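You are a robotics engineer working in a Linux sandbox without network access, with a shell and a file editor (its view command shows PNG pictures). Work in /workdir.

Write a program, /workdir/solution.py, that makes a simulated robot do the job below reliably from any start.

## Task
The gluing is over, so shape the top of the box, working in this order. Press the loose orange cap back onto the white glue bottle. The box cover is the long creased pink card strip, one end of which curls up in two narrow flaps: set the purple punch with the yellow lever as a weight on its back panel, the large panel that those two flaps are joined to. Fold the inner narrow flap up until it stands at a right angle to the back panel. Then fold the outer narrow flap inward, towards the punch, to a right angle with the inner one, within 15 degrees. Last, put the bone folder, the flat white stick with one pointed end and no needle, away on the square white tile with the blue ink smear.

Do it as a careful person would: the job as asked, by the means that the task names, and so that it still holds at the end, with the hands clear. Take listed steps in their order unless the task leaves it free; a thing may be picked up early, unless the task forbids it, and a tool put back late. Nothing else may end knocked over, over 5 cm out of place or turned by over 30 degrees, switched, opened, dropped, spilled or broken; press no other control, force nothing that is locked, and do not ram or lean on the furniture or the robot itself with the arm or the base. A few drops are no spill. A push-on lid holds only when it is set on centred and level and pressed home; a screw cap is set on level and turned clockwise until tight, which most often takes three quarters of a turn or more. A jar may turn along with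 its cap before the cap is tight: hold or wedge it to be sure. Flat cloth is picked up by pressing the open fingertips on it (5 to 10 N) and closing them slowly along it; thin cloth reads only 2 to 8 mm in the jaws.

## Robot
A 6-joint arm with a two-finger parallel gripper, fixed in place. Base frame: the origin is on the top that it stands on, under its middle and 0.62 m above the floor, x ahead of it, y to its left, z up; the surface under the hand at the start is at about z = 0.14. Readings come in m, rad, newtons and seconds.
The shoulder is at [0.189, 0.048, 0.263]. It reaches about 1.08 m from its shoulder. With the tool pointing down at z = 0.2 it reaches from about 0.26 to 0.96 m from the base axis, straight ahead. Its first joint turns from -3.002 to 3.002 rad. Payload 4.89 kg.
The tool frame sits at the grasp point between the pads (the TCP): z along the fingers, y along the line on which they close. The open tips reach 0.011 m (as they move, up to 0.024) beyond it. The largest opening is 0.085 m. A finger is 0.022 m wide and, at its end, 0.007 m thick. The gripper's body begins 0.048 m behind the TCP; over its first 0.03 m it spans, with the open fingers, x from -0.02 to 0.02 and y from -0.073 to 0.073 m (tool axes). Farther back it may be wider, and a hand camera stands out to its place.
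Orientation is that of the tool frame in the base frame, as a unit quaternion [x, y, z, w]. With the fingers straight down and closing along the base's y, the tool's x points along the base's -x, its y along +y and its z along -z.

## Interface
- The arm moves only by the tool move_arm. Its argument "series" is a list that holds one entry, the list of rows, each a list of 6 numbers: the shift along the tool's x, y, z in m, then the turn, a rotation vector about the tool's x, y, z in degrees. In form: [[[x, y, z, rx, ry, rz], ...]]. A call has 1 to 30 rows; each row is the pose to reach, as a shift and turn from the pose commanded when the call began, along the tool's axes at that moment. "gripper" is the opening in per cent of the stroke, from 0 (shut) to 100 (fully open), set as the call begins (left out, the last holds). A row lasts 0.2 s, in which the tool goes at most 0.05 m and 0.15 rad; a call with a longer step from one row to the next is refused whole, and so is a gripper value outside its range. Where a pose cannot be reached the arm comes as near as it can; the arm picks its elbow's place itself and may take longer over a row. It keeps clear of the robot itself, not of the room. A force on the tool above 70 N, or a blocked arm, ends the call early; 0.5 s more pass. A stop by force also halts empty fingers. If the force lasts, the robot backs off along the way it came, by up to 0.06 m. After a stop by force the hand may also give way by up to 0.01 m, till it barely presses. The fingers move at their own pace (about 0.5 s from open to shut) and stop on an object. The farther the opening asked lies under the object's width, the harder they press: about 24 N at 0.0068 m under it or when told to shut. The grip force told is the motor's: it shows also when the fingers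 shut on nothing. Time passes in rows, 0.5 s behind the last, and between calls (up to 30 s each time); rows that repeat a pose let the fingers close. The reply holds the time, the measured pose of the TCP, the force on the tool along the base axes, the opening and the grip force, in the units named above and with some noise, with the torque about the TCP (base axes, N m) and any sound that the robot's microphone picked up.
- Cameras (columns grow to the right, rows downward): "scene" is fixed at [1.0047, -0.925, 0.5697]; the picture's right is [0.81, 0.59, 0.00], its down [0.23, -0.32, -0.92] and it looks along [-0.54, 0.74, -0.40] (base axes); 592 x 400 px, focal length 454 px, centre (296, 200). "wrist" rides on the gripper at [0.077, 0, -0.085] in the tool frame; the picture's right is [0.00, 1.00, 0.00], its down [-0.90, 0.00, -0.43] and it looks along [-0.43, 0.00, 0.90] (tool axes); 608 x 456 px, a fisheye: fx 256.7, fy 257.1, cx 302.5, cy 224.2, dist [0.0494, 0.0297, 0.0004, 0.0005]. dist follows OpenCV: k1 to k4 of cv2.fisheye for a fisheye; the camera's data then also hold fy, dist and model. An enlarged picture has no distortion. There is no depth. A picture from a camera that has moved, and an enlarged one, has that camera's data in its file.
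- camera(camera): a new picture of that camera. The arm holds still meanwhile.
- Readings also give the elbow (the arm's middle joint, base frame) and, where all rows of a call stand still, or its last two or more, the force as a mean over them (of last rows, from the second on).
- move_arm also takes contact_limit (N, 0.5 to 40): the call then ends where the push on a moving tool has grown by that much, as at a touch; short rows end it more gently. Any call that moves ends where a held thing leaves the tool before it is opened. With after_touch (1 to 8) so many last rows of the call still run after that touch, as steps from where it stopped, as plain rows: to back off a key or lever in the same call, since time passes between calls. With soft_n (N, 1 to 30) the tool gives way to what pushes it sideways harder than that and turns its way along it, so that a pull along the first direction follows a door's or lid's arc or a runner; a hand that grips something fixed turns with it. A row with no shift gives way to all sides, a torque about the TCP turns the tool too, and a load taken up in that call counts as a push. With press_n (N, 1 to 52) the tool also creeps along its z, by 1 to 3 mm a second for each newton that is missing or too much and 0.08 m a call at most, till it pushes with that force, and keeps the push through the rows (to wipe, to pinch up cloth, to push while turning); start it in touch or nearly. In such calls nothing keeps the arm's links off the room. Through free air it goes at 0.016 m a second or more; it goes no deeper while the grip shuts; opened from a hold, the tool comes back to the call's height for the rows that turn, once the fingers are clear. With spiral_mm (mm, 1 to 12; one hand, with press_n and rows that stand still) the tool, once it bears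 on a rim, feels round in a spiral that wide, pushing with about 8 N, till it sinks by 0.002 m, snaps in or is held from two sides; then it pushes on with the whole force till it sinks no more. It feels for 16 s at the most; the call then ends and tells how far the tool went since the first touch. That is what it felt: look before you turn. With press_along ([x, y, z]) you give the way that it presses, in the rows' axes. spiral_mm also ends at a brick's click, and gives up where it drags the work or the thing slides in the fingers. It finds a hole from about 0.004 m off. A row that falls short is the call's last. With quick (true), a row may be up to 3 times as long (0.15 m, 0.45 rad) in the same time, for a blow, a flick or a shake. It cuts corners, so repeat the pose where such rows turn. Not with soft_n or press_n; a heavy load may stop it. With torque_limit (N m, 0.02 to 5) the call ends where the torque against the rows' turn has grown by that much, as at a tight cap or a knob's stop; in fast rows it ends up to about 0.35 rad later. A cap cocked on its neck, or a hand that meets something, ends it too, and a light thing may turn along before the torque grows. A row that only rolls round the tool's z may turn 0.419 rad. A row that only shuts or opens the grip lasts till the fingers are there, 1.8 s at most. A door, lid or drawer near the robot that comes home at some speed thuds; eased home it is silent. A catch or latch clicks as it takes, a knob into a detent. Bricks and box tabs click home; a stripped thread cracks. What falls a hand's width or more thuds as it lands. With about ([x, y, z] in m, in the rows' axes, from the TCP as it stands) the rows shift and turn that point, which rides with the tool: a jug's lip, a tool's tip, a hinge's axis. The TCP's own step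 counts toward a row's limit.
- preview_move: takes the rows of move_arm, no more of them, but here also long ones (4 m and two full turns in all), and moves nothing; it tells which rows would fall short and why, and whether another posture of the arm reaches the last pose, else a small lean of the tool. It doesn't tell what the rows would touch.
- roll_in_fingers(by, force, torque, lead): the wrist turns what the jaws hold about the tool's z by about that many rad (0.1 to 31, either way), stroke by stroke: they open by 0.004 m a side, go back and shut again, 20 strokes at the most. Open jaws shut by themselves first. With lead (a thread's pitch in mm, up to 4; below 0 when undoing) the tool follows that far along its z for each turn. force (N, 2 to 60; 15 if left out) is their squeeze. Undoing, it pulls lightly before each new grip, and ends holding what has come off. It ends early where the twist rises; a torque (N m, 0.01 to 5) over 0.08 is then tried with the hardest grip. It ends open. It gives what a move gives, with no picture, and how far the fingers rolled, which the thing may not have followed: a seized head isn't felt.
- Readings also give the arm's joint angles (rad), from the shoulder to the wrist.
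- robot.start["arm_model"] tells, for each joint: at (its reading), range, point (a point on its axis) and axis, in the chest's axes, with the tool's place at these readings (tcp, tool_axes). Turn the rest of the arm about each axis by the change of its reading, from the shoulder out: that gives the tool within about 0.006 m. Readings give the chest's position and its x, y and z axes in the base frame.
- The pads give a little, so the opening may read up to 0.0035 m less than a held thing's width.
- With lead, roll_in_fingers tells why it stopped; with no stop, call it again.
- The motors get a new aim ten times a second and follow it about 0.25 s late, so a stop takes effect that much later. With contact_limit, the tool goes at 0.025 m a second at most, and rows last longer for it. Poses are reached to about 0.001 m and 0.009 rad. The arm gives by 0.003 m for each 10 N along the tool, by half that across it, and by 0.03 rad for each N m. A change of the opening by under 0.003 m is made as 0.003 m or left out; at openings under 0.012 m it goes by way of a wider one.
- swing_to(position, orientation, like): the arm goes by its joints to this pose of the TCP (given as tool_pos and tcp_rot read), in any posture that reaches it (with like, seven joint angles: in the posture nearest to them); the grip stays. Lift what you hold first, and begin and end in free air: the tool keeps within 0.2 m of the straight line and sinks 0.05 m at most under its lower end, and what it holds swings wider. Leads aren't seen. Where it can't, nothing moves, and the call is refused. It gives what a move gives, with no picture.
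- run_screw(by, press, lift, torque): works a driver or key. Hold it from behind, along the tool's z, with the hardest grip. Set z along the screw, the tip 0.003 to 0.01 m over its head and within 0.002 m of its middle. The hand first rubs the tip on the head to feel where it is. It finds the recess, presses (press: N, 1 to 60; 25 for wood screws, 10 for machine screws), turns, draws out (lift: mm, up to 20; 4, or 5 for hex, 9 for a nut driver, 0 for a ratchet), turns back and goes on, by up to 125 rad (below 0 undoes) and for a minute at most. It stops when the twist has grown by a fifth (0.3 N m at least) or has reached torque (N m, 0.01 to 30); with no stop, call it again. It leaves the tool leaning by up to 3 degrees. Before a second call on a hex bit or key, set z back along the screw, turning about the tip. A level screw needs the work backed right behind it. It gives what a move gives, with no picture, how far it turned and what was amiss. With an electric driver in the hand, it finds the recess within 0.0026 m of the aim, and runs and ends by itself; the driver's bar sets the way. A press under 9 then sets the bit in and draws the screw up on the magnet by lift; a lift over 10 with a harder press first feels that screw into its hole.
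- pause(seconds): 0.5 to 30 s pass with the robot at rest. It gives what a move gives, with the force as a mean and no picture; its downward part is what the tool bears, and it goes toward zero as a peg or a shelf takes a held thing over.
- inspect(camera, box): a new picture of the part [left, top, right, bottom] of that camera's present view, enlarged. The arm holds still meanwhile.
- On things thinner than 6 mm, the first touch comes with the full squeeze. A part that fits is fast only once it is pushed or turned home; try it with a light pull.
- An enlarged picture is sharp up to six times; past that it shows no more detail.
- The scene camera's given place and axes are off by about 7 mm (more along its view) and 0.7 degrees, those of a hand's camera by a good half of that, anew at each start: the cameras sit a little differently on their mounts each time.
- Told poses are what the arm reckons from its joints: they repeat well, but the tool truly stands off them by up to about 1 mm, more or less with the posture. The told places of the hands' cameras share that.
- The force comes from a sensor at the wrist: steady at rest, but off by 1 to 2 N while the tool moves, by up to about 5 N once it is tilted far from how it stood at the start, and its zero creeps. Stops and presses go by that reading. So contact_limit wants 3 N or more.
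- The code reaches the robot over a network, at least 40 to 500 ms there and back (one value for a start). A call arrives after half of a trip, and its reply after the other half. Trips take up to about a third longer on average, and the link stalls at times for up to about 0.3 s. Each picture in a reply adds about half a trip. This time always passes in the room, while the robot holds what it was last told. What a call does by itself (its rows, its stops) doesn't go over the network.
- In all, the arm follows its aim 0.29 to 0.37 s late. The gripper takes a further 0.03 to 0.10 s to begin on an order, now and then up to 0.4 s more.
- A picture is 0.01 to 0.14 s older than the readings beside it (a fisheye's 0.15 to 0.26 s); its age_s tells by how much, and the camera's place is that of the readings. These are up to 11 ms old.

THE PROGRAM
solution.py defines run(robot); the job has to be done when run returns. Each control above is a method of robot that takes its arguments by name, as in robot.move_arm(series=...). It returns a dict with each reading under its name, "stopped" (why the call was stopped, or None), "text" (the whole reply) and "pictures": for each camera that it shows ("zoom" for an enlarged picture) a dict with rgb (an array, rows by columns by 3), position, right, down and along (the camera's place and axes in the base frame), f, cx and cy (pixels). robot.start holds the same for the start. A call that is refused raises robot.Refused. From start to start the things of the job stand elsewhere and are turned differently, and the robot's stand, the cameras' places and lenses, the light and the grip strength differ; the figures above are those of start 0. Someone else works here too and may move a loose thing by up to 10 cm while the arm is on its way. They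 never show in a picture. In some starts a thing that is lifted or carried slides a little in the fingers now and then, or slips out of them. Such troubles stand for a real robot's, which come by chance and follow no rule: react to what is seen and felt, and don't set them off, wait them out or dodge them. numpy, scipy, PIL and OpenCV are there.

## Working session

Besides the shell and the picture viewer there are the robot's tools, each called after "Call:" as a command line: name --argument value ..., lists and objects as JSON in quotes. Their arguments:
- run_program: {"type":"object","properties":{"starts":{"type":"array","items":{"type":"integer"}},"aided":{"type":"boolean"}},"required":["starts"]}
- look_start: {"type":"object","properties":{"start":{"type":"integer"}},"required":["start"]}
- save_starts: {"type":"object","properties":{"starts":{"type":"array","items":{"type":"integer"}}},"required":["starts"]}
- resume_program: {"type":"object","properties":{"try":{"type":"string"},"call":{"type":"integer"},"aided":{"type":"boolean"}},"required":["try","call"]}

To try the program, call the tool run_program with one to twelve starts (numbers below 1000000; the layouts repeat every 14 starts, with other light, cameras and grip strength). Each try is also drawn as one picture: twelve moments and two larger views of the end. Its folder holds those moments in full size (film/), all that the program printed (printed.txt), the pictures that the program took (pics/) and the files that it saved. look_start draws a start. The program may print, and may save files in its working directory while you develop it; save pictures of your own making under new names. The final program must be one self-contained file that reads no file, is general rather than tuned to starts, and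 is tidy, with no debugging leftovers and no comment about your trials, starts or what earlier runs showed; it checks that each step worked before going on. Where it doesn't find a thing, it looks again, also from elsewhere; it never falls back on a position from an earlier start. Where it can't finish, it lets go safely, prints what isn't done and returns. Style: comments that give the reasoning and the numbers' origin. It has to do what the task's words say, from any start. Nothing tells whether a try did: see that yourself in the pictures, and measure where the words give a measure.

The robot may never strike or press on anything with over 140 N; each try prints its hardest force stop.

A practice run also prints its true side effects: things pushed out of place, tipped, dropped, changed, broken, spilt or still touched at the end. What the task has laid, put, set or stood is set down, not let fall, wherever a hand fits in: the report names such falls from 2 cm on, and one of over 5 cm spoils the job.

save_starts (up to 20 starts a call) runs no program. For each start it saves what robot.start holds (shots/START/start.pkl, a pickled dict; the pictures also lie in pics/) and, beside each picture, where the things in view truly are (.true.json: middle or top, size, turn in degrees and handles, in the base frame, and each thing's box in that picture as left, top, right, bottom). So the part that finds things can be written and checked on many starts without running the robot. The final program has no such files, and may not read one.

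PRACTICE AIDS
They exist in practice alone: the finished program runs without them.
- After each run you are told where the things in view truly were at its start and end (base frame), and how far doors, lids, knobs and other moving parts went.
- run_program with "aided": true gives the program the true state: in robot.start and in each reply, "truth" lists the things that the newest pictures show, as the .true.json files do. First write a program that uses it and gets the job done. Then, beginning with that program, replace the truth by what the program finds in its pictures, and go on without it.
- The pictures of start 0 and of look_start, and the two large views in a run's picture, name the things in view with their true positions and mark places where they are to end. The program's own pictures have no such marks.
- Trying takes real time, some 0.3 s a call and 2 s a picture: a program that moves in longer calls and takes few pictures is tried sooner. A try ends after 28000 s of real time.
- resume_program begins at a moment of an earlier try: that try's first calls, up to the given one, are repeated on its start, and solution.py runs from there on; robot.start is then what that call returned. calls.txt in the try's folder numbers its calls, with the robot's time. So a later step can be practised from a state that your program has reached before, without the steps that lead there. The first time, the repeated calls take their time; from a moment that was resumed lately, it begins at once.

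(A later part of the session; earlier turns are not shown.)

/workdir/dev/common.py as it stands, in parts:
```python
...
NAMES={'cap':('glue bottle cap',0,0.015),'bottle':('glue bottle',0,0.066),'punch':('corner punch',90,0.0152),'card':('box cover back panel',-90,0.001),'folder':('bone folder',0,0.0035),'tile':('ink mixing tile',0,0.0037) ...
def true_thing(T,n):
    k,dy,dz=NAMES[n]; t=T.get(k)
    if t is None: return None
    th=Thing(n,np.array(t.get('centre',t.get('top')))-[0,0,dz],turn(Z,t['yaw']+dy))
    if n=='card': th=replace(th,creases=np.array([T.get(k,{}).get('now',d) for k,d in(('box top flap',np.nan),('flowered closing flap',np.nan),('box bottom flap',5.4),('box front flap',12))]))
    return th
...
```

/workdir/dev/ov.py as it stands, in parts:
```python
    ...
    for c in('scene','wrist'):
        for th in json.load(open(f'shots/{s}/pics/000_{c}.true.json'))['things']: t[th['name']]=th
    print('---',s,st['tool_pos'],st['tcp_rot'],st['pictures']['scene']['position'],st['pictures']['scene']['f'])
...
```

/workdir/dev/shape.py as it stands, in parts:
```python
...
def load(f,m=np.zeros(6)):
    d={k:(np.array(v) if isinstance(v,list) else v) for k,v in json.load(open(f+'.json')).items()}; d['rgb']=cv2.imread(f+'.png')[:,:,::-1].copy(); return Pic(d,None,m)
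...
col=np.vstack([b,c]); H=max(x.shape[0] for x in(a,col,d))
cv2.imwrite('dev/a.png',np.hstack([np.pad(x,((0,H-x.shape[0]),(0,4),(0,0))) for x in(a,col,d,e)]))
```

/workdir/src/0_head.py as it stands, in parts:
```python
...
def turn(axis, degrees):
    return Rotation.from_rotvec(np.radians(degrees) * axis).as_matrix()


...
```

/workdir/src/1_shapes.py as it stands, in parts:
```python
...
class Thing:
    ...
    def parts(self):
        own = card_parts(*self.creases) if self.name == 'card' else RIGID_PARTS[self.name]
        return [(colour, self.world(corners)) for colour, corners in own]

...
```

```bash
cd /workdir; ls; ls src dev runs | head -100; cat src/0_head.py src/1_shapes.py
```

```text
all.py
dev
pics
runs
shots
solution.py
src
start0
dev:
a.png
base.py
cal.py
col.py
common.py
fold.py
hand.py
lib0.py
m.py
mont.py
mounts6.pkl
ov.py
sc0.png
sc1.png
sc2.png
shape.py
t1.py
wr0.png
wr1.png
wr2.png

runs:
002_start0
003_start0
004_start0
005_start0
006_start0
006_start1
006_start10
006_start11
006_start2
006_start3
006_start4
006_start5
006_start6
006_start7
006_start8
006_start9
007_start0

src:
0_head.py
1_shapes.py
2_vision.py
"""Cap the glue, weight the box cover, fold its two flaps, put the bone folder away.

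Everything is located with the wrist camera.  Its mount is first calibrated on the table's own
texture; then the known shape of each thing is fitted to the colour outlines in the pictures.
Each step looks again just before it acts, checks its result, and is repeated if need be.

Units are metres, newtons and degrees; places are in the base frame.
"""
import itertools
from dataclasses import dataclass, field, replace

import cv2
import numpy as np
from scipy import ndimage
from scipy.optimize import least_squares
from scipy.spatial.transform import Rotation

X, Y, Z = np.eye(3)


class Setback(Exception):
    """An attempt went wrong in a way that a fresh look and another attempt may mend."""


def unit(v):
    return v / np.linalg.norm(v, axis=-1, keepdims=True)


def turn(axis, degrees):
    return Rotation.from_rotvec(np.radians(degrees) * axis).as_matrix()


def heading(v):
    return float(np.degrees(np.arctan2(v[1], v[0])))


def wrap(degrees):
    return (degrees + 180) % 360 - 180


# ------------------------------------------------------------------------------------------------
# Shapes.  Sizes were measured in rectified close-up pictures.  A thing's origin is the middle of
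# its underside; its parts are convex and listed from the bottom up, so later ones hide earlier.
# ------------------------------------------------------------------------------------------------
CAP_HEIGHT, CAP_WIDTH = 0.030, 0.017
BOTTLE_HEIGHT = 0.132                  # to the nozzle's tip
CAP_SEAT = 0.107                       # rim of the pressed-on cap above the bottle's foot
PUNCH_LENGTH, PUNCH_WIDTH = 0.064, 0.069
FOLDER_WIDTH, FOLDER_HEIGHT = 0.020, 0.007
TILE_SIDE, TILE_HEIGHT = 0.108, 0.007
CARD_WIDTH, PANEL = 0.080, 0.092       # the back panel and the front panel are equally long
INNER_FLAP, OUTER_FLAP = 0.035, 0.025  # the strip between the two panels is like the inner flap
CARD_MIDDLE = 0.0005                   # half the card's thickness


def lathe(*rings):
    """Corners of a round body from its (radius, height) rings."""
    angles = np.linspace(0, 2 * np.pi, 24, endpoint=False)
    return np.array([(r * np.cos(a), r * np.sin(a), z) for r, z in rings for a in angles])


def slab(length, width, radius, z):
    """Corners of a level rectangle with rounded corners."""
    return np.array([(sx * (length / 2 - radius + radius * np.cos(a)),
                      sy * (width / 2 - radius + radius * np.sin(a)), z)
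                     for sx in (-1, 1) for sy in (-1, 1) for a in np.linspace(0, np.pi / 2, 5)])


def flap_direction(angle):
    """Which way a flap points, in the card's axes, when it is raised by `angle` from flat."""
    return np.array([-np.cos(np.radians(angle)), 0, np.sin(np.radians(angle))])


def card_parts(inner, outer, bottom, front):
    """The strip runs along x, flaps at -x.  Each crease's angle is taken from its neighbour."""
    def panel(start, direction, *rungs):
        return 'pink', np.array([start + along * direction + side * half * Y
                                 for along, half in rungs for side in (-1, 1)])

    half = CARD_WIDTH / 2
    near, far = (np.array([s * PANEL / 2, 0, CARD_MIDDLE]) for s in (-1, 1))
    up, on = flap_direction(inner), flap_direction(180 - bottom)
    return [panel(near, X, (0, half), (PANEL, half)),
            panel(far, on, (0, half), (INNER_FLAP, half)),
            panel(far + INNER_FLAP * on, flap_direction(180 - bottom - front),
                  (0, half), (PANEL, half)),
            panel(near, up, (0, half), (INNER_FLAP, half)),
            panel(near + INNER_FLAP * up, flap_direction(inner + outer), (0, half),
                  (OUTER_FLAP - 0.007, half), (OUTER_FLAP - 0.002, half - 0.002),
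                  (OUTER_FLAP, half - 0.007))]


RIGID_PARTS = {
    'cap': [('orange', lathe((CAP_WIDTH / 2, 0), (CAP_WIDTH / 2, CAP_HEIGHT)))],
    'bottle': [('label', lathe((0.0165, 0.001), (0.0175, 0.004), (0.0175, 0.082), (0.011, 0.094))),
               ('orange', lathe((0.011, 0.094), (0.011, 0.106))),
               ('white', lathe((0.0062, 0.106), (0.0045, 0.120), (0.001, BOTTLE_HEIGHT)))],
    # The lever rises towards +x.  The punch's dark sole shows no colour and is left out.
    'punch': [('purple', np.vstack([slab(PUNCH_LENGTH - 2 * inset, PUNCH_WIDTH - 2 * inset,
                                         0.017 - inset, z)
                                    for inset, z in ((0, 0.009), (0, 0.022), (0.0025, 0.028),
                                                     (0.008, 0.0305))])),
              ('yellow', np.vstack([slab(0.032, 0.029, 0.008, z) @ turn(Y, -17).T + (0.028, 0, 0.035)
                                    for z in (-0.002, 0.002)]))],
    # The pointed end is at +x.
    'folder': [('white', np.array([(x, side * (half - inset), z)
                                   for x, half in ((-0.085, 0.0095), (0.04, 0.0102), (0.06, 0.009),
                                                   (0.075, 0.0055), (0.089, 0.001))
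                                   for side in (-1, 1)
                                   for inset, z in ((0, 0.002), (0.001, FOLDER_HEIGHT - 0.001))]))],
    'tile': [('inked', np.vstack([slab(TILE_SIDE, TILE_SIDE, 0.002, z)
                                  for z in (0.002, TILE_HEIGHT)]))],
}


@dataclass(frozen=True)
class Thing:
    name: str
    place: np.ndarray
    axes: np.ndarray                    # columns: its own x, y and z
    # The card's creases: inner flap, outer flap, and the two at the far end.  The default, a
    # loosely curled strip, is only where a fit begins.
    creases: np.ndarray = field(default_factory=lambda: np.array([25.0, 55.0, 5.0, 10.0]))

    @property
    def yaw(self):
        return heading(self.axes[:, 0])

    @property
    def tilt(self):
        return float(np.degrees(np.arccos(np.clip(self.axes[2, 2], -1, 1))))

    def world(self, points):
        return np.asarray(points) @ self.axes.T + self.place

    def local(self, points):
        return (np.asarray(points) - self.place) @ self.axes

    def parts(self):
        own = card_parts(*self.creases) if self.name == 'card' else RIGID_PARTS[self.name]
        return [(colour, self.world(corners)) for colour, corners in own]

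    def changed(self, step):
        """The thing after a step as made by `freedom`."""
        spin = Rotation.from_rotvec(step[3:6], degrees=True).as_matrix()
        return Thing(self.name, self.place + step[:3], spin @ self.axes, self.creases + step[6:])


def freedom(shifts=(), turns=(), creases=(0, 0, 0, 0)):
    """The ways in which a fit may change a thing, a row each, scaled to the change expected."""
    rows = [np.r_[s, np.zeros(7)] for s in shifts] + [np.r_[0, 0, 0, t, 0, 0, 0, 0] for t in turns]
    return np.array(rows + [np.r_[np.zeros(6), c] for c in np.diag(creases) if c.any()])


def fill_edges(corners, spacing):
    """Points on the lines between all corners of a convex part, about `spacing` apart."""
    lines = [np.linspace(a, b, int(np.linalg.norm(b - a) / spacing) + 2)
             for a, b in itertools.combinations(corners, 2)]
    points = np.vstack(lines)
    return points[np.unique(np.round(points / spacing), axis=0, return_index=True)[1]]


FULL_OPENING = 0.085
FINGER_HALF = 0.011                    # half a finger's width


def tip_reach(opening):
    """How far the tips stand beyond the TCP: they swing on 57 mm links, from 11 to 24 mm."""
    return 0.024 - 0.057 + np.sqrt(0.057 ** 2 - (opening / 2 - 0.0063) ** 2)


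def hand_parts(opening):
    """Convex parts of the hand in the tool frame: those that its camera sees, and the rest."""
    def prism(x_range, outline):
        return np.array([(x, y, z) for x in x_range for y, z in outline])

    def block(x_range, half, z_range):
        return prism(x_range, itertools.product((-half, half), z_range))

    gap, tip = opening / 2, tip_reach(opening)
    seen = [block((-0.02, 0.02), 0.03, (-0.05, -0.08))]
    for s in (-1, 1):
        seen.append(prism((-FINGER_HALF, FINGER_HALF),
                          [(s * gap, tip), (s * (gap + 0.007), tip), (s * (gap + 0.013), tip - 0.007),
                           (s * (gap + 0.013), tip - 0.04), (s * gap, tip - 0.04)]))
        seen.append(prism((-0.018, 0.018),
                          [(s * gap, tip - 0.04), (s * (gap + 0.031), tip - 0.042),
                           (s * (0.062 + 0.25 * gap), -0.06 - 0.4 * gap),
                           (s * (0.058 + 0.25 * gap), -0.072 - 0.5 * gap), (s * 0.005, -0.09)]))
    unseen = [lathe((0.04, -0.1), (0.04, -0.16))[::2],             # motor housing
              block((-0.056, -0.033), 0.018, (-0.08, -0.122)),     # plug box
              block((0.04, 0.1), 0.02, (-0.083, -0.12))]           # camera and bracket
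    return seen, unseen
```

```bash
cd /workdir; cat src/2_vision.py; cat dev/common.py dev/t1.py
```

```text
# ------------------------------------------------------------------------------------------------
# Seeing
# ------------------------------------------------------------------------------------------------
def colour_masks(rgb):
    """Which pixels show which colour.  The limits lie midway between the things' colours and the
    dark brown table (hue 12, saturation 0.3, value 0.2), with room for casts and shade."""
    hue, sat, val = cv2.split(cv2.cvtColor(
        cv2.GaussianBlur(rgb.astype(np.float32) / 255, (0, 0), 0.6), cv2.COLOR_RGB2HSV))
    hue, chroma = (hue + 60) % 360 - 60, sat * val
    # Being nearly as bright as the brightest pixel nearby parts white things from glare round them.
    bright = val > np.maximum(0.33, 0.58 * ndimage.maximum_filter(val, 11))
    masks = {'orange': (hue > 18) & (hue < 39) & (sat > 0.36) & (chroma > 0.12),
             'yellow': (hue > 36) & (hue < 62) & (sat > 0.35) & (chroma > 0.16),
             'pink': (hue > -10) & (hue < 17) & (sat > 0.3) & (chroma > 0.15),
             'purple': ((hue > 243) | (hue < -35)) & (sat > 0.13) & (val > 0.25),
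             'blue': (hue > 212) & (hue < 243) & (sat > 0.12) & (val > 0.25),
             'white': (sat < 0.25) & bright}
    masks['label'] = masks['white'] | masks['orange'] | (bright & (hue > 18) & (hue < 60))
    masks['inked'] = masks['white'] | masks['blue']
    # Print, highlights and the flowered patch are holes in a face, not outlines.
    for colour in ('pink', 'purple', 'yellow', 'label', 'inked'):
        masks[colour] = ndimage.binary_fill_holes(masks[colour])
    masks['bare'] = (chroma < 0.13) & (val < 0.42)
    return masks


def sample(image, pixels, outside=0.0):
    """The image's values at fractional (column, row) places."""
    return ndimage.map_coordinates(image, [pixels[..., 1], pixels[..., 0]], output=float, order=1,
                                   cval=outside)


class Picture:
    """A picture of the wrist camera, with the hand as it stood and the camera's mount error."""

    def __init__(self, data, hand, opening, mount):
        self.data, self.rgb = data, data['rgb']
        self.hand, self.opening = hand, opening
        self.told_axes = np.column_stack([data['right'], data['down'], data['along']])
        self.masks = colour_masks(self.rgb)
        self.distances = {}
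        self.set_mount(mount)

    def set_mount(self, mount):
        self.eye = self.data['position'] + self.told_axes @ mount[:3]
        self.axes = self.told_axes @ Rotation.from_rotvec(mount[3:]).as_matrix()
        rows, columns = np.indices(self.rgb.shape[:2])
        # The lens goes dark at 1.2 focal lengths from the middle.
        lit = np.hypot(columns - self.data['cx'], rows - self.data['cy']) < 1.13 * self.data['f']
        fingers = [self.hand.world(corners) for corners in hand_parts(self.opening)[0]]
        self.clear = ndimage.binary_erosion(lit, iterations=2) & ~self.cover(fingers, grow=3)

    def project(self, points):
        x, y, z = np.moveaxis((points - self.eye) @ self.axes, -1, 0)
        radius = np.hypot(x, y) + 1e-12
        angle = np.minimum(np.arctan2(radius, z), 1.5)
        scale = angle * np.polyval([*self.data['dist'][::-1], 1], angle ** 2) / radius
        return np.stack([self.data['cx'] + self.data['f'] * scale * x,
                         self.data['cy'] + self.data['fy'] * scale * y], axis=-1)

    def outline(self, corners):
        """Weights that blend a convex part's corners into points about 3 px apart on its outline."""
        rays = corners - self.eye
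        ahead = unit(rays.mean(axis=0))
        across = np.linalg.svd(ahead[None])[2][1:].T
        flat = rays @ across / np.maximum(rays @ ahead, 1e-3)[:, None]
        ring = cv2.convexHull(flat.astype(np.float32), returnPoints=False).ravel()
        ring = np.append(ring, ring[0])
        length = np.r_[0, np.cumsum(np.linalg.norm(np.diff(unit(rays[ring]), axis=0), axis=1))]
        count = max(20, int(length[-1] * self.data['f'] / 3))
        at = np.interp(np.linspace(0, length[-1], count, endpoint=False), length, np.arange(len(ring)))
        edge, weights = at.astype(int), np.zeros((count, len(corners)))
        weights[np.arange(count), ring[edge]] += 1 - at % 1
        weights[np.arange(count), ring[edge + 1]] += at % 1
        return weights

    def cover(self, parts, grow=0):
        """The pixels that these convex parts cover, grown by so many pixels."""
        mask = np.zeros(self.rgb.shape[:2], np.uint8)
        for corners in parts:
            pixels = self.project(self.outline(corners) @ corners)
            cv2.fillPoly(mask, [np.round(pixels).astype(np.int32)], 1)
        return cv2.dilate(mask, np.ones((2 * grow + 1,) * 2, np.uint8)) > 0

    def distance(self, colour):
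        """Each pixel's distance from the colour's outline: below zero inside the colour."""
        if colour not in self.distances:
            inside = self.masks[colour].astype(np.uint8)
            depth, gap = (cv2.distanceTransform(m, cv2.DIST_L2, cv2.DIST_MASK_PRECISE)
                          for m in (inside, 1 - inside))
            self.distances[colour] = np.where(inside, 0.5 - depth, np.minimum(gap, 200) - 0.5)
        return self.distances[colour]


class Plan:
    """A grid over the half of the robot's reach in which the table stands."""
    LOW, HIGH = np.array([0.2, -0.85]), np.array([1.15, 0.25])

    def __init__(self, cell):
        self.cell = cell
        axes = [np.arange(low, high, cell) for low, high in zip(self.LOW, self.HIGH)]
        self.xy = np.stack(np.meshgrid(*axes), axis=-1)
        self.shape = self.xy.shape[:2]

    def points(self, z):
        return np.dstack([self.xy, np.full(self.shape, z)])

    def cells(self, points):
        return (points[..., :2] - self.LOW) / self.cell

    def warp(self, picture, z, *images):
        """Images of a picture laid onto the level plane at z, and where that picture sees it."""
        points = self.points(z)
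        pixels = picture.project(points).astype(np.float32)
        seen, *laid = (cv2.remap(image.astype(np.float32), pixels, None, cv2.INTER_LINEAR)
                       for image in (picture.clear, *images))
        # Beyond 63 degrees from the vertical, things smear too much.
        steep = np.linalg.norm(points - picture.eye, axis=-1) < 2.2 * (picture.eye[2] - z)
        return (seen > 0.99) & steep, *laid

    def share(self, pictures, colour, z):
        """For each cell at height z, the share of the pictures seeing it that show the colour."""
        views = [self.warp(picture, z, picture.masks[colour]) for picture in pictures]
        count = sum(seen.astype(np.float32) for seen, _ in views)
        return sum(seen * mask for seen, mask in views) / np.maximum(count, 1)


def calibrate(pictures, table):
    """The camera's mount error (shift and turn in its own axes).

    The told mount is several millimetres off, too much for the nozzle and the flaps.  The true
    one makes the rays through the same speck of texture meet, from whichever side it is seen.
    """
    plan, sift, features = Plan(0.001), cv2.SIFT_create(contrastThreshold=0.02), []
    for picture in pictures:
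        seen, grey = plan.warp(picture, table, cv2.cvtColor(picture.rgb, cv2.COLOR_RGB2GRAY))
        inner = cv2.erode(seen.astype(np.uint8), np.ones((21, 21), np.uint8))
        keys = [key for key in sift.detect(grey.astype(np.uint8), inner) if key.size < 14]
        keys, looks = sift.compute(grey.astype(np.uint8), keys)
        if len(keys) > 1:
            spots = np.array([[*(plan.LOW + plan.cell * np.array(key.pt)), table] for key in keys])
            features.append((picture, spots, unit(spots - picture.eye) @ picture.axes, looks))
    pairs = []
    for (one, spots1, rays1, looks1), (two, spots2, rays2, looks2) in \
            itertools.combinations(features, 2):
        near = np.linalg.norm(spots1[:, None] - spots2, axis=-1) < 0.04
        for match in cv2.BFMatcher().knnMatch(looks1, looks2, 2, near.astype(np.uint8)):
            if len(match) == 2 and match[0].distance < min(220, 0.7 * match[1].distance):
                pairs.append([(one.data['position'], one.told_axes, rays1[match[0].queryIdx]),
                              (two.data['position'], two.told_axes, rays2[match[0].trainIdx])])
    if len(pairs) < 60:
        raise Setback('too little texture to calibrate the wrist camera')
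    eyes, axes, rays = (np.array([[view[k] for view in pair] for pair in pairs]) for k in range(3))

    def misses(mount):
        eye = eyes + axes @ mount[:3]
        ray = np.einsum('nvij,nvj->nvi', axes, rays @ Rotation.from_rotvec(mount[3:]).as_matrix().T)
        gaps = np.sum((eye[:, 1] - eye[:, 0]) * unit(np.cross(ray[:, 0], ray[:, 1])), axis=1)
        # Scales: 0.5 mm of noise in a match; the stated mount errors of 4 mm and 0.4 degrees.
        return np.r_[gaps / 0.0005, mount[:3] / 0.004, mount[3:] / 0.007]

    mount = np.zeros(6)
    for tolerance in (5, 1):
        mount = least_squares(misses, mount, loss='cauchy', f_scale=tolerance, x_scale=0.005).x
    return mount


@dataclass
class Sighting:
    thing: Thing
    score: float        # 0 to 1: how well colours and outline agree with the shape
    in_view: float      # the share of its outline that the best picture shows


def visible_outline(picture, parts, clear):
    """For each part, the weights of its outline points that the picture should show, and the
    share of the thing's whole outline that these make up."""
    covers = [picture.cover([corners]) for _, corners in parts] if len(parts) > 1 else []
    shown, total = [], 0
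    for index, (colour, corners) in enumerate(parts):
        weights = picture.outline(corners)
        pixels = picture.project(weights @ corners)
        beyond = pixels + 2 * unit(pixels - pixels.mean(axis=0))
        free = np.ones(len(pixels), bool)
        for other, cover in enumerate(covers):
            if other > index or (other < index and parts[other][0] == colour):
                free &= sample(cover, beyond) < 0.5
        total += free.sum()
        shown.append(weights[free & (sample(clear, pixels) > 0.99)])
    return shown, sum(map(len, shown)) / max(total, 1)


def fit(thing, pictures, ways, covers=(), tolerances=(12, 8, 5, 3, 2, 1.5, 1, 1, 1)):
    """Change the thing in the given ways until its outline lies on the colour edges.

    Gauss-Newton steps, with a tolerance (px) for stray points that narrows as the fit closes in.
    Outline behind the things in `covers` is ignored.  One more unknown, the swell, takes up how
    much blur fattens the masks.
    """
    hidden = [corners for cover in covers for _, corners in cover.parts()]
    clear = [picture.clear & ~picture.cover(hidden, grow=4) for picture in pictures]
    amounts, swell = np.zeros(len(ways)), 0.0

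    def residuals(variants):
        """Outline errors of several variants of the thing, for the first variant's points."""
        errors, fills, views = [np.zeros((len(variants), 0))], [], []
        for picture, free in zip(pictures, clear):
            shown, share = visible_outline(picture, variants[0], free)
            views.append(share)
            for index, weights in enumerate(shown):
                colour, corners = variants[0][index]
                if len(weights):
                    points = weights @ np.array([parts[index][1] for parts in variants])
                    errors.append(sample(picture.distance(colour), picture.project(points)))
                    inward = picture.project(0.75 * points[0] + 0.25 * corners.mean(axis=0))
                    fills.append(sample(picture.masks[colour], inward)[sample(free, inward) > 0.5])
        return np.hstack(errors), np.concatenate(fills + [[0.0]]).mean(), max(views)

    for tolerance in tolerances:
        nudges = np.vstack([np.zeros(len(ways)), 0.02 * np.eye(len(ways))])
        errors = residuals([thing.changed((amounts + n) @ ways).parts() for n in nudges])[0]
        slopes = np.column_stack([(errors[1:] - errors[0]).T / 0.02, np.ones(errors.shape[1])])
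        # Neighbouring points err alike, so each counts a fifth against the prior.
        weights = 0.2 / (1 + ((errors[0] + swell) / tolerance) ** 2) ** 2
        prior = np.r_[np.ones(len(ways)), 25 * tolerance ** 2]
        step = np.linalg.solve(slopes.T * weights @ slopes + np.diag(prior),
                               -slopes.T @ (weights * (errors[0] + swell))
                               - prior * np.r_[amounts, swell])
        amounts, swell = amounts + step[:-1], float(np.clip(swell + step[-1], -1, 1))
    fitted = thing.changed(amounts @ ways)
    errors, filled, in_view = residuals([fitted.parts()])
    on_edge = np.sum(np.abs(errors + swell) < 1.8) / max(errors.size, 30)
    return Sighting(fitted, on_edge * filled, in_view)


# What a search looks for: the part, the height at which it shows best, and the turns after which
# its footprint looks about the same.
SEARCH = {'cap': (0, 0.015, (0,)), 'bottle': (1, 0.100, (0,)), 'tile': (0, 0.007, (0,)),
          'punch': (0, 0.022, (0, 90, 180, 270)), 'card': (0, 0.005, (0, 180)),
          'folder': (0, 0.004, (0, 180))}


def guesses(name, pictures, table, count=4):
    """Rough poses: where the thing's footprint best matches its colour, seen from above."""
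    index, height, alike = SEARCH[name]
    plan, parts = Plan(0.003), Thing(name, np.zeros(3), np.eye(3)).parts()
    colour = parts[index][0]
    footprint = np.vstack([corners for c, corners in parts if c == colour])
    share = plan.share(pictures, colour, table + height)
    reach = int(np.abs(footprint[:, :2]).max() * 1.3 / plan.cell) + 6
    yaws = [0] if name in ('cap', 'bottle') else range(0, 180, 6)
    scores = []
    for yaw in yaws:
        inside = np.zeros((2 * reach + 1,) * 2, np.uint8)
        corners = np.round((footprint @ turn(Z, yaw).T)[:, :2] / plan.cell + reach)
        cv2.fillConvexPoly(inside, cv2.convexHull(corners.astype(np.int32)), 1)
        rim = cv2.dilate(inside, np.ones((9, 9), np.uint8)) - cv2.dilate(inside, np.ones((3, 3)))
        scores.append(cv2.filter2D(share, -1, inside / inside.sum() - 0.7 * rim / rim.sum(),
                                   borderType=cv2.BORDER_CONSTANT))
    best, best_yaw = np.max(scores, axis=0), np.argmax(scores, axis=0)
    if name == 'tile':      # the blue smear tells it from other white squares
        best *= cv2.blur(plan.share(pictures, 'blue', table + height), (11, 11)) > 0.2
    for _ in range(count):
        cell = np.unravel_index(best.argmax(), best.shape)
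        if best[cell] < 0.2:
            return
        for extra in alike:
            yield Thing(name, np.r_[plan.xy[cell], table], turn(Z, yaws[best_yaw[cell]] + extra))
        best[np.linalg.norm(plan.xy - plan.xy[cell], axis=-1) < 0.02] = 0


def on_table(name, creases=(0, 0, 0, 0)):
    """The freedom of a thing that stands on the table."""
    return freedom([0.02 * X, 0.02 * Y], [] if name in ('cap', 'bottle') else [15 * Z], creases)


import pickle, time, glob, sys, json
src=''.join(open(f).read() for f in sorted(glob.glob('/workdir/src/*.py')))
exec(compile(src,'all.py','exec'))
open('/workdir/all.py','w').write(src)
@dataclass
class _H:
    place: np.ndarray; axes: np.ndarray
    def world(s,p): return p@s.axes.T+s.place
def mkpic(l,m):
    t=l['tool']; return Picture(l['pic'],_H(np.array(t['tool_pos']),Rotation.from_quat(t['tcp_rot']).as_matrix()),t['gripper_width'],m)
NAMES={'cap':('glue bottle cap',0,0.015),'bottle':('glue bottle',0,0.066),'punch':('corner punch',90,0.0152),'card':('box cover back panel',-90,0.001),'folder':('bone folder',0,0.0035),'tile':('ink mixing tile',0,0.0037)}
def true_thing(T,n):
    k,dy,dz=NAMES[n]; t=T.get(k)
    if t is None: return None
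    th=Thing(n,np.array(t.get('centre',t.get('top')))-[0,0,dz],turn(Z,t['yaw']+dy))
    if n=='card': th=replace(th,creases=np.array([T.get(k,{}).get('now',d) for k,d in(('box top flap',np.nan),('flowered closing flap',np.nan),('box bottom flap',5.4),('box front flap',12))]))
    return th
def err(th,tr):
    if tr is None: return 'no truth'
    sym={'cap':1e-9,'bottle':1e-9,'tile':90}.get(th.name,360)
    s='%5.1f %5.1f %5.1f y%5.1f'%(*(th.place-tr.place)*1e3,(th.yaw-tr.yaw+sym/2)%sym-sym/2)
    return s+(' cr '+str(np.round(th.creases-tr.creases,1)) if th.name=='card' else '')
def draw(p,things,k=2,crop=None):
    im=cv2.resize(p.rgb[:,:,::-1],None,fx=k,fy=k,interpolation=cv2.INTER_CUBIC).copy(); allu=[]
    for th in things:
        parts=th.parts(); sh,_=visible_outline(p,parts,p.clear)
        for w,(c,co) in zip(sh,parts):
            cs=cv2.findContours(cv2.resize(p.masks[c].astype('uint8'),None,fx=k,fy=k,interpolation=0),1,1)[0]; cv2.drawContours(im,cs,-1,(255,120,0),1)
        for w,(c,co) in zip(sh,parts):
            allu.append((p.project(co)+.5)*k)
            for u in p.project(w@co): cv2.circle(im,tuple(int(v) for v in (u+.5)*k),1,(0,255,0),-1)
    if crop:
        u=np.vstack(allu); c=(u.min(0)+u.max(0))/2; im=cv2.getRectSubPix(im,(crop,crop),tuple(map(float,c)))
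    return im
exec(open('dev/common.py').read())
M={}
for s in range(12):
    log=pickle.load(open(f'runs/006_start{s}/log.pkl','rb')); T=log[-1]['truth']; t0=time.time()
    pics=[mkpic(l,np.zeros(6)) for l in log if l['tag']=='survey']
    m=M[s]=calibrate(pics,0.14); [p.set_mount(m) for p in pics]; print(s,np.round(m[:3]*1e3,1),'%.1fs'%(time.time()-t0))
    for n in ['bottle','cap','punch','card','folder','tile']:
        t0=time.time(); r=sorted([fit(g,pics,on_table(n,(20,20,8,8) if n=='card' else (0,0,0,0))) for g in guesses(n,pics,0.14)],key=lambda x:-x.score)
        print('  %-7s'%n,err(r[0].thing,true_thing(T,n)),np.round([x.score for x in r[:4]],2),'%.1fs'%(time.time()-t0))
    if s>=int(sys.argv[1]): break
pickle.dump(M,open('dev/mounts6.pkl','wb'))
```

```bash
cd /workdir; cat dev/base.py dev/fold.py; cat dev/m.py
```

```text
import numpy as np, cv2, time, pickle
from scipy.spatial.transform import Rotation as Rot
def attitude(yaw,pitch=0.0,roll=0.0):
    return Rot.from_euler('z',yaw,degrees=True)*Rot.from_quat([0,1,0,0])*Rot.from_euler('YX',[pitch,roll],degrees=True)
class Arm:
    def __init__(s, robot):
        s.r=robot; s.last=robot.start; s.p=s.pos; s.R=Rot.from_quat(s.last['tcp_rot'])
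        e=(s.R*Rot.from_quat([0,1,0,0]).inv()).as_euler('ZYX',degrees=True); s.ang=np.array([e[0],-0.0,0.0])
    @property
    def pos(s): return np.array(s.last['tool_pos'],float)
    def path(s, poses, step=0.04, turn=7.0, hold=1, **kw):
        rows=[]; p,A=s.p,s.ang
        for q,B in poses:
            q=np.array(q,float); B=A if B is None else np.array(list(B)+[0]*(3-len(B)),float)
            n=max(1,int(np.ceil(max(np.linalg.norm(q-p)/step,np.abs(B-A).sum()/turn))))
            for i in range(1,n+1): rows.append((p+(q-p)*i/n,A+(B-A)*i/n))
            p,A=q,B
        rows+= [rows[-1]]*hold
        while rows:
            part,rows=rows[:30],rows[30:]
            ser=[[*s.R.inv().apply(q-s.p),*(s.R.inv()*attitude(*B)).as_rotvec(degrees=True)] for q,B in part]
            s.last=s.r.move_arm(series=[[[float(v) for v in r] for r in ser]],**kw)
            s.p,s.ang=part[-1]; s.R=attitude(*s.ang)
            if s.last['stopped']: break
        s.p=s.pos
        return s.last
    def go(s,p,A=None,**kw): return s.path([(p,A)],**kw)
    def grip(s,w,n=2): return s.path([(s.p,None)],hold=n-1,gripper=float(np.clip(w/0.085*100,0,100)))
def thing(rep,name):
    for t in rep.get('truth',[]):
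        if t['name']==name: return t
def brief(tag,r): print(tag,r['time_s'],r['tool_pos'],r['ft_force'],r['gripper_width'],r['gripper_force'],r['stopped'],[l for l in r['text'].split('\n') if l.startswith(('heard','mean'))])
def fl(tag,r):
    a=thing(r,'box top flap'); b=thing(r,'flowered closing flap'); p=thing(r,'box cover back panel'); u=thing(r,'corner punch')
    print(tag,r.get('time_s'),r.get('tool_pos'),r.get('ft_force'),'a',a and a['now'],'b',b and b['now'],a and a['pivot'],p and p['yaw'],u and u['centre'])
def fish(c,P):
    d=np.array(P)-c['position']; x,y,z=d@c['right'],d@c['down'],d@c['along']
    r=np.hypot(x,y); th=np.arctan2(r,z); k=c['dist']; td=th*(1+k[0]*th**2+k[1]*th**4+k[2]*th**6+k[3]*th**8)
    return np.array([c['cx']+c['f']*td*x/r,c['cy']+c['fy']*td*y/r])
def run(robot):
    a=Arm(robot); log=[]
    def note(tag):
        r=robot.camera(camera='wrist'); log.append(dict(tag=tag,pic=r['pictures']['wrist'],truth={t['name']:t for t in r['truth']},tool={k:a.last[k] for k in('tool_pos','tcp_rot','gripper_width')})); robot.camera(camera='scene')
    def short(tag,r): 
        x=thing(r,'box top flap'); print(tag,x['now'],thing(r,'flowered closing flap')['now'],x['pivot'][0],end=' | ')
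    H=np.array([0.604,-0.471,0.1405]); A=(0,-12)
    off=attitude(*A).apply([-0.011,0,0.0235])
    def arc(t,r=0.030): t=np.radians(t); return H+r*np.array([-np.cos(t),0,np.sin(t)])-off
    a.go(H+[-0.06,0,0.07]-off,A,gripper=0)
    robot.camera(camera='scene')
    zc=0.0135+DZ; xc=np.sqrt(0.035**2-0.0135**2)-DZ*0.2; r1=np.hypot(zc,xc); t1=np.degrees(np.arctan2(zc,xc))
    a.go(arc(t1,r1)+[-0.012,0,0.02]); a.go(arc(t1,r1)+[-0.012,0,0]); a.go(arc(t1,r1)+[-0.001,0,0],step=0.003)
    for t in (30,38,46,54): short(f'p{t}',a.path([(arc(t-4,r1),A),(arc(t,r1),A)],step=0.003))
    a.go(arc(54,r1)+[-0.012,0,0]); a.go(arc(35))
    for t in (50,60,70,80,91): short(f'q{t}',a.path([(arc(t-5),A),(arc(t),A)],step=0.003))
    a.go(arc(91)+[-0.015,0,0]); a.go(arc(91)+[-0.015,0,0.05]); print()
    def looks(tag):
        for p,B in [((0.615,-0.49,0.235),(90,-10)),((0.615,-0.47,0.24),(45,0)),((0.63,-0.47,0.24),(0,0))]:
            a.go(p,B,hold=2); note(tag)
    looks('inner')
    A=(0,0); off=attitude(*A).apply([0,0,0.0235]); C=H+[0,0,0.035]
    def arc2(b,r=0.025): b=np.radians(b); return C+r*np.array([np.sin(b),0,np.cos(b)])-off
    a.go(arc2(50)+[0,0,0.02],A)
    for b in (50,58,66,74,82,90): short(f'r{b}',a.path([(arc2(b-4),A),(arc2(b),A)],step=0.003))
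    short('up',a.go(arc2(90)+[0,0,0.04]))
    looks('outer')
    pickle.dump(log,open('log.pkl','wb'))
import sys, cv2, numpy as np
out=sys.argv[1]; cols=int(sys.argv[2]); H=int(sys.argv[3]); fs=sys.argv[4:]
ims=[]
for f in fs:
    im=cv2.imread(f); im=cv2.resize(im,(int(im.shape[1]*H/im.shape[0]),H),interpolation=cv2.INTER_AREA if im.shape[0]>H else cv2.INTER_CUBIC)
    cv2.putText(im,'/'.join(f.split('/')[-3::2])[-32:],(4,14),0,0.45,(0,255,255),1); ims.append(im)
rows=[np.hstack(ims[i:i+cols]) for i in range(0,len(ims),cols)]
W=max(r.shape[1] for r in rows)
cv2.imwrite(out,np.vstack([np.pad(r,((0,0),(0,W-r.shape[1]),(0,0))) for r in rows]))
```

```bash
cd /workdir; python3 -c "
import cv2,numpy as np
fs=['shots/%d/pics/000_scene.png'%s for s in (0,1,3,9)]
import glob
print(glob.glob('shots/0/*'), glob.glob('shots/0/pics/*'))
"; cat shots/0/pics/000_scene.true.json | head -c 5000
```

```text
['shots/0/start.pkl', 'shots/0/pics'] ['shots/0/pics/000_wrist.true.json', 'shots/0/pics/000_scene.png', 'shots/0/pics/000_wrist.json', 'shots/0/pics/000_scene.json', 'shots/0/pics/000_scene.true.json', 'shots/0/pics/000_wrist.png']
{"time_s": 0.0, "things": [{"name": "glue bottle", "centre": [0.727, -0.264, 0.206], "size": [0.035, 0.035, 0.132], "yaw": 100.0, "tilt": 0, "foot_top_z": [0.14, 0.272], "box": [376, 200, 400, 273]}, {"name": "corner punch", "centre": [0.685, -0.376, 0.155], "size": [0.069, 0.064, 0.03], "yaw": -34.0, "tilt": 0, "foot_top_z": [0.14, 0.171], "box": [311, 263, 357, 302]}, {"name": "box cover back panel", "top": [0.65, -0.47, 0.141], "size": [0.08, 0.092], "yaw": 90.0}, {"name": "box top flap", "centre": [0.588, -0.47, 0.147], "handles": [[0.575, -0.47, 0.152]], "moves": "turns", "axis": [0.0, 1.0, 0.0], "pivot": [0.604, -0.47, 0.14], "now": 21.9, "shut_open":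 [90.0, 0.0], "box": [226, 274, 274, 311]}, {"name": "flowered closing flap", "centre": [0.569, -0.47, 0.166], "handles": [[0.567, -0.47, 0.174]], "moves": "turns", "axis": [0.0, 1.0, 0.0], "pivot": [0.572, -0.47, 0.153], "now": 57.0, "shut_open": [90.0, 0.0], "box": [223, 262, 259, 296]}, {"name": "bone folder", "centre": [0.707, -0.532, 0.143], "size": [0.177, 0.02, 0.007], "yaw": -177.0, "tilt": 0, "foot_top_z": [0.14, 0.147], "box": [237, 321, 346, 378]}, {"name": "ink mixing tile", "centre": [0.547, -0.067, 0.144], "size": [0.108, 0.108, 0.007], "yaw": -98.0, "tilt": 0, "foot_top_z": [0.14, 0.147], "box": [321, 192, 386, 221]}, {"name": "cork piercing mat", "centre": [0.41, -0.335, 0.143], "size": [0.16, 0.12, 0.006], "yaw": 2.0, "tilt": 0, "foot_top_z": [0.14, 0.146], "box": [182, 212, 277, 256]}, {"name": "gift card blank", "centre": [0.343, -0.2, 0.14], "size": [0.055, 0.085, 0.001], "yaw": 2.0, "tilt": 0, "foot_top_z": [0.14, 0.141], "box": [228, 196, 269, 213]}, {"name": "gift card blank", "centre": [0.411, -0.196, 0.14], "size": [0.055, 0.085, 0.001], "yaw": -3.0, "tilt": 0, "foot_top_z": [0.14, 0.141], "box": [251, 202, 293, 220]}, {"name": "gift card blank", "centre": [0.479, -0.2, 0.14], "size": [0.055, 0.085, 0.001], "yaw": 1.0, "tilt": 0, "foot_top_z": [0.14, 0.141], "box": [274, 209, 317, 230]}]}
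```

View /workdir/start0/pics/000_scene.png

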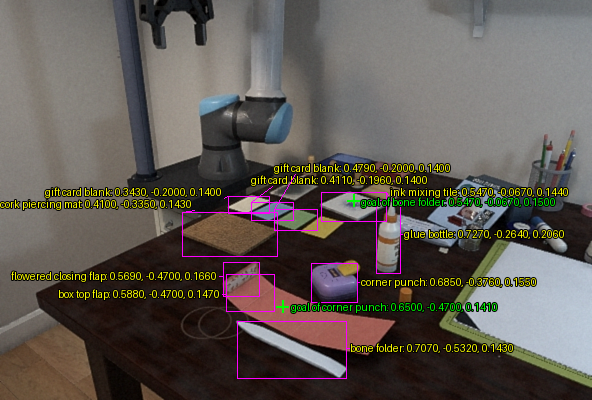

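```bash
cd /workdir; cat > dev/lay.py <<'E'
exec(open('dev/common.py').read())
import collections
W=420
tiles=[]
for s in range(14):
    T={}
    al=[]
    for c in ('scene','wrist'):
        for t in json.load(open(f'shots/{s}/pics/000_{c}.true.json'))['things']: T[t['name']]=t; al.append(t)
    if s<12:
        log=pickle.load(open(f'runs/006_start{s}/log.pkl','rb'))
        for l in log:
            for k,t in l['truth'].items(): T[k]=t; al.append(t)
    im=np.full((W,int(W*0.85),3),40,np.uint8)
    f=lambda p:(np.array([(np.asarray(p)[...,0]-0.33),(0.06-np.asarray(p)[...,1])]).T*W/0.8).astype(np.int32)
    for t in al:
        if 'size' in t and 'centre' in t and t['name'] not in [v[0] for v in NAMES.values()]:
            c=np.array(t['centre']); sx,sy=t['size'][:2]; R=turn(Z,t['yaw'])
            cv2.polylines(im,[f(np.array([c+R@[a*sx/2,b*sy/2,0] for a,b in((1,1),(1,-1),(-1,-1),(-1,1))]))],True,(120,120,120),1)
            cv2.putText(im,'%d'%round((t['foot_top_z'][1]-0.14)*1e3),tuple(f(c[None])[0]),0,0.3,(200,200,200))
    for n in NAMES:
        th=true_thing(T,n)
        if th is None: continue
        for c,co in th.parts():
            col={'pink':(150,150,255),'orange':(0,140,255),'purple':(200,100,160),'yellow':(0,255,255),'inked':(255,200,150)}.get(c,(255,255,255))
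            cv2.polylines(im,[cv2.convexHull(f(co))],True,col,1)
    cv2.putText(im,str(s),(5,20),0,0.7,(0,255,255),2)
    tiles.append(im)
    print(s,' | '.join('%s %s %.0f'%(n,np.round(th.place[:2],3),th.yaw) for n in NAMES for th in [true_thing(T,n)] if th is not None and n not in('card',)))
tiles+=[tiles[0]*0]
cv2.imwrite('dev/a.png',np.vstack([np.hstack(tiles[i:i+5]) for i in (0,5,10)]))
E
python3 dev/lay.py
```

```text
0 cap [ 0.8  -0.35] 0 | bottle [ 0.727 -0.264] 100 | punch [ 0.685 -0.376] 56 | folder [ 0.707 -0.532] -177 | tile [ 0.547 -0.067] -98
1 cap [ 0.85 -0.35] 0 | bottle [ 0.83 -0.22] -159 | punch [ 0.68  -0.315] 62 | folder [ 0.894 -0.586] 148 | tile [ 0.599 -0.051] -86
2 cap [ 0.8  -0.35] 0 | bottle [ 0.738 -0.22 ] -10 | punch [ 0.631 -0.233] -63 | folder [ 0.553 -0.523] 88 | tile [ 0.484 -0.094] -13
3 cap [ 0.8  -0.35] 0 | bottle [ 0.726 -0.328] -48 | punch [ 0.676 -0.228] 135 | folder [ 0.784 -0.608] -60 | tile [ 0.534 -0.083] 12
4 cap [ 0.8  -0.35] 0 | bottle [ 0.685 -0.231] -59 | punch [ 0.679 -0.332] -143 | folder [ 0.549 -0.467] -120 | tile [ 0.562 -0.1  ] 76
5 cap [ 0.8  -0.35] 0 | bottle [ 0.67  -0.235] -136 | punch [ 0.648 -0.37 ] -64 | folder [ 0.678 -0.607] -39 | tile [ 0.547 -0.083] -22
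6 cap [ 0.8  -0.35] 0 | bottle [ 0.714 -0.268] -151 | punch [ 0.632 -0.273] -62 | folder [ 0.591 -0.546] 2 | tile [ 0.564 -0.095] -37
7 cap [ 0.8  -0.35] 0 | bottle [ 0.806 -0.222] -41 | punch [ 0.668 -0.351] 177 | folder [ 0.656 -0.56 ] -154 | tile [ 0.456 -0.088] -9
8 cap [ 0.85 -0.35] 0 | bottle [ 0.731 -0.398] -23 | punch [ 0.701 -0.218] -170 | folder [ 0.771 -0.611] 20 | tile [ 0.598 -0.069] -35
9 cap [ 0.85 -0.35] 0 | bottle [ 0.661 -0.379] 134 | punch [ 0.693 -0.302] -9 | folder [ 0.646 -0.607] -38 | tile [ 0.537 -0.054] -86
10 cap [ 0.8  -0.35] 0 | bottle [ 0.765 -0.254] -4 | punch [ 0.663 -0.249] -90 | folder [ 0.842 -0.576] 53 | tile [ 0.482 -0.094] -179
11 cap [ 0.85 -0.35] 0 | bottle [ 0.681 -0.221] -20 | punch [ 0.737 -0.388] 102 | folder [ 0.76  -0.542] 12 | tile [ 0.561 -0.087] 164
12 bottle [ 0.788 -0.237] -24 | punch [ 0.674 -0.218] -155 | folder [ 0.725 -0.615] -119 | tile [ 0.513 -0.096] 89
13 bottle [ 0.7   -0.371] -41 | punch [ 0.607 -0.313] -52 | folder [ 0.529 -0.559] -139 | tile [ 0.572 -0.091] 156
```

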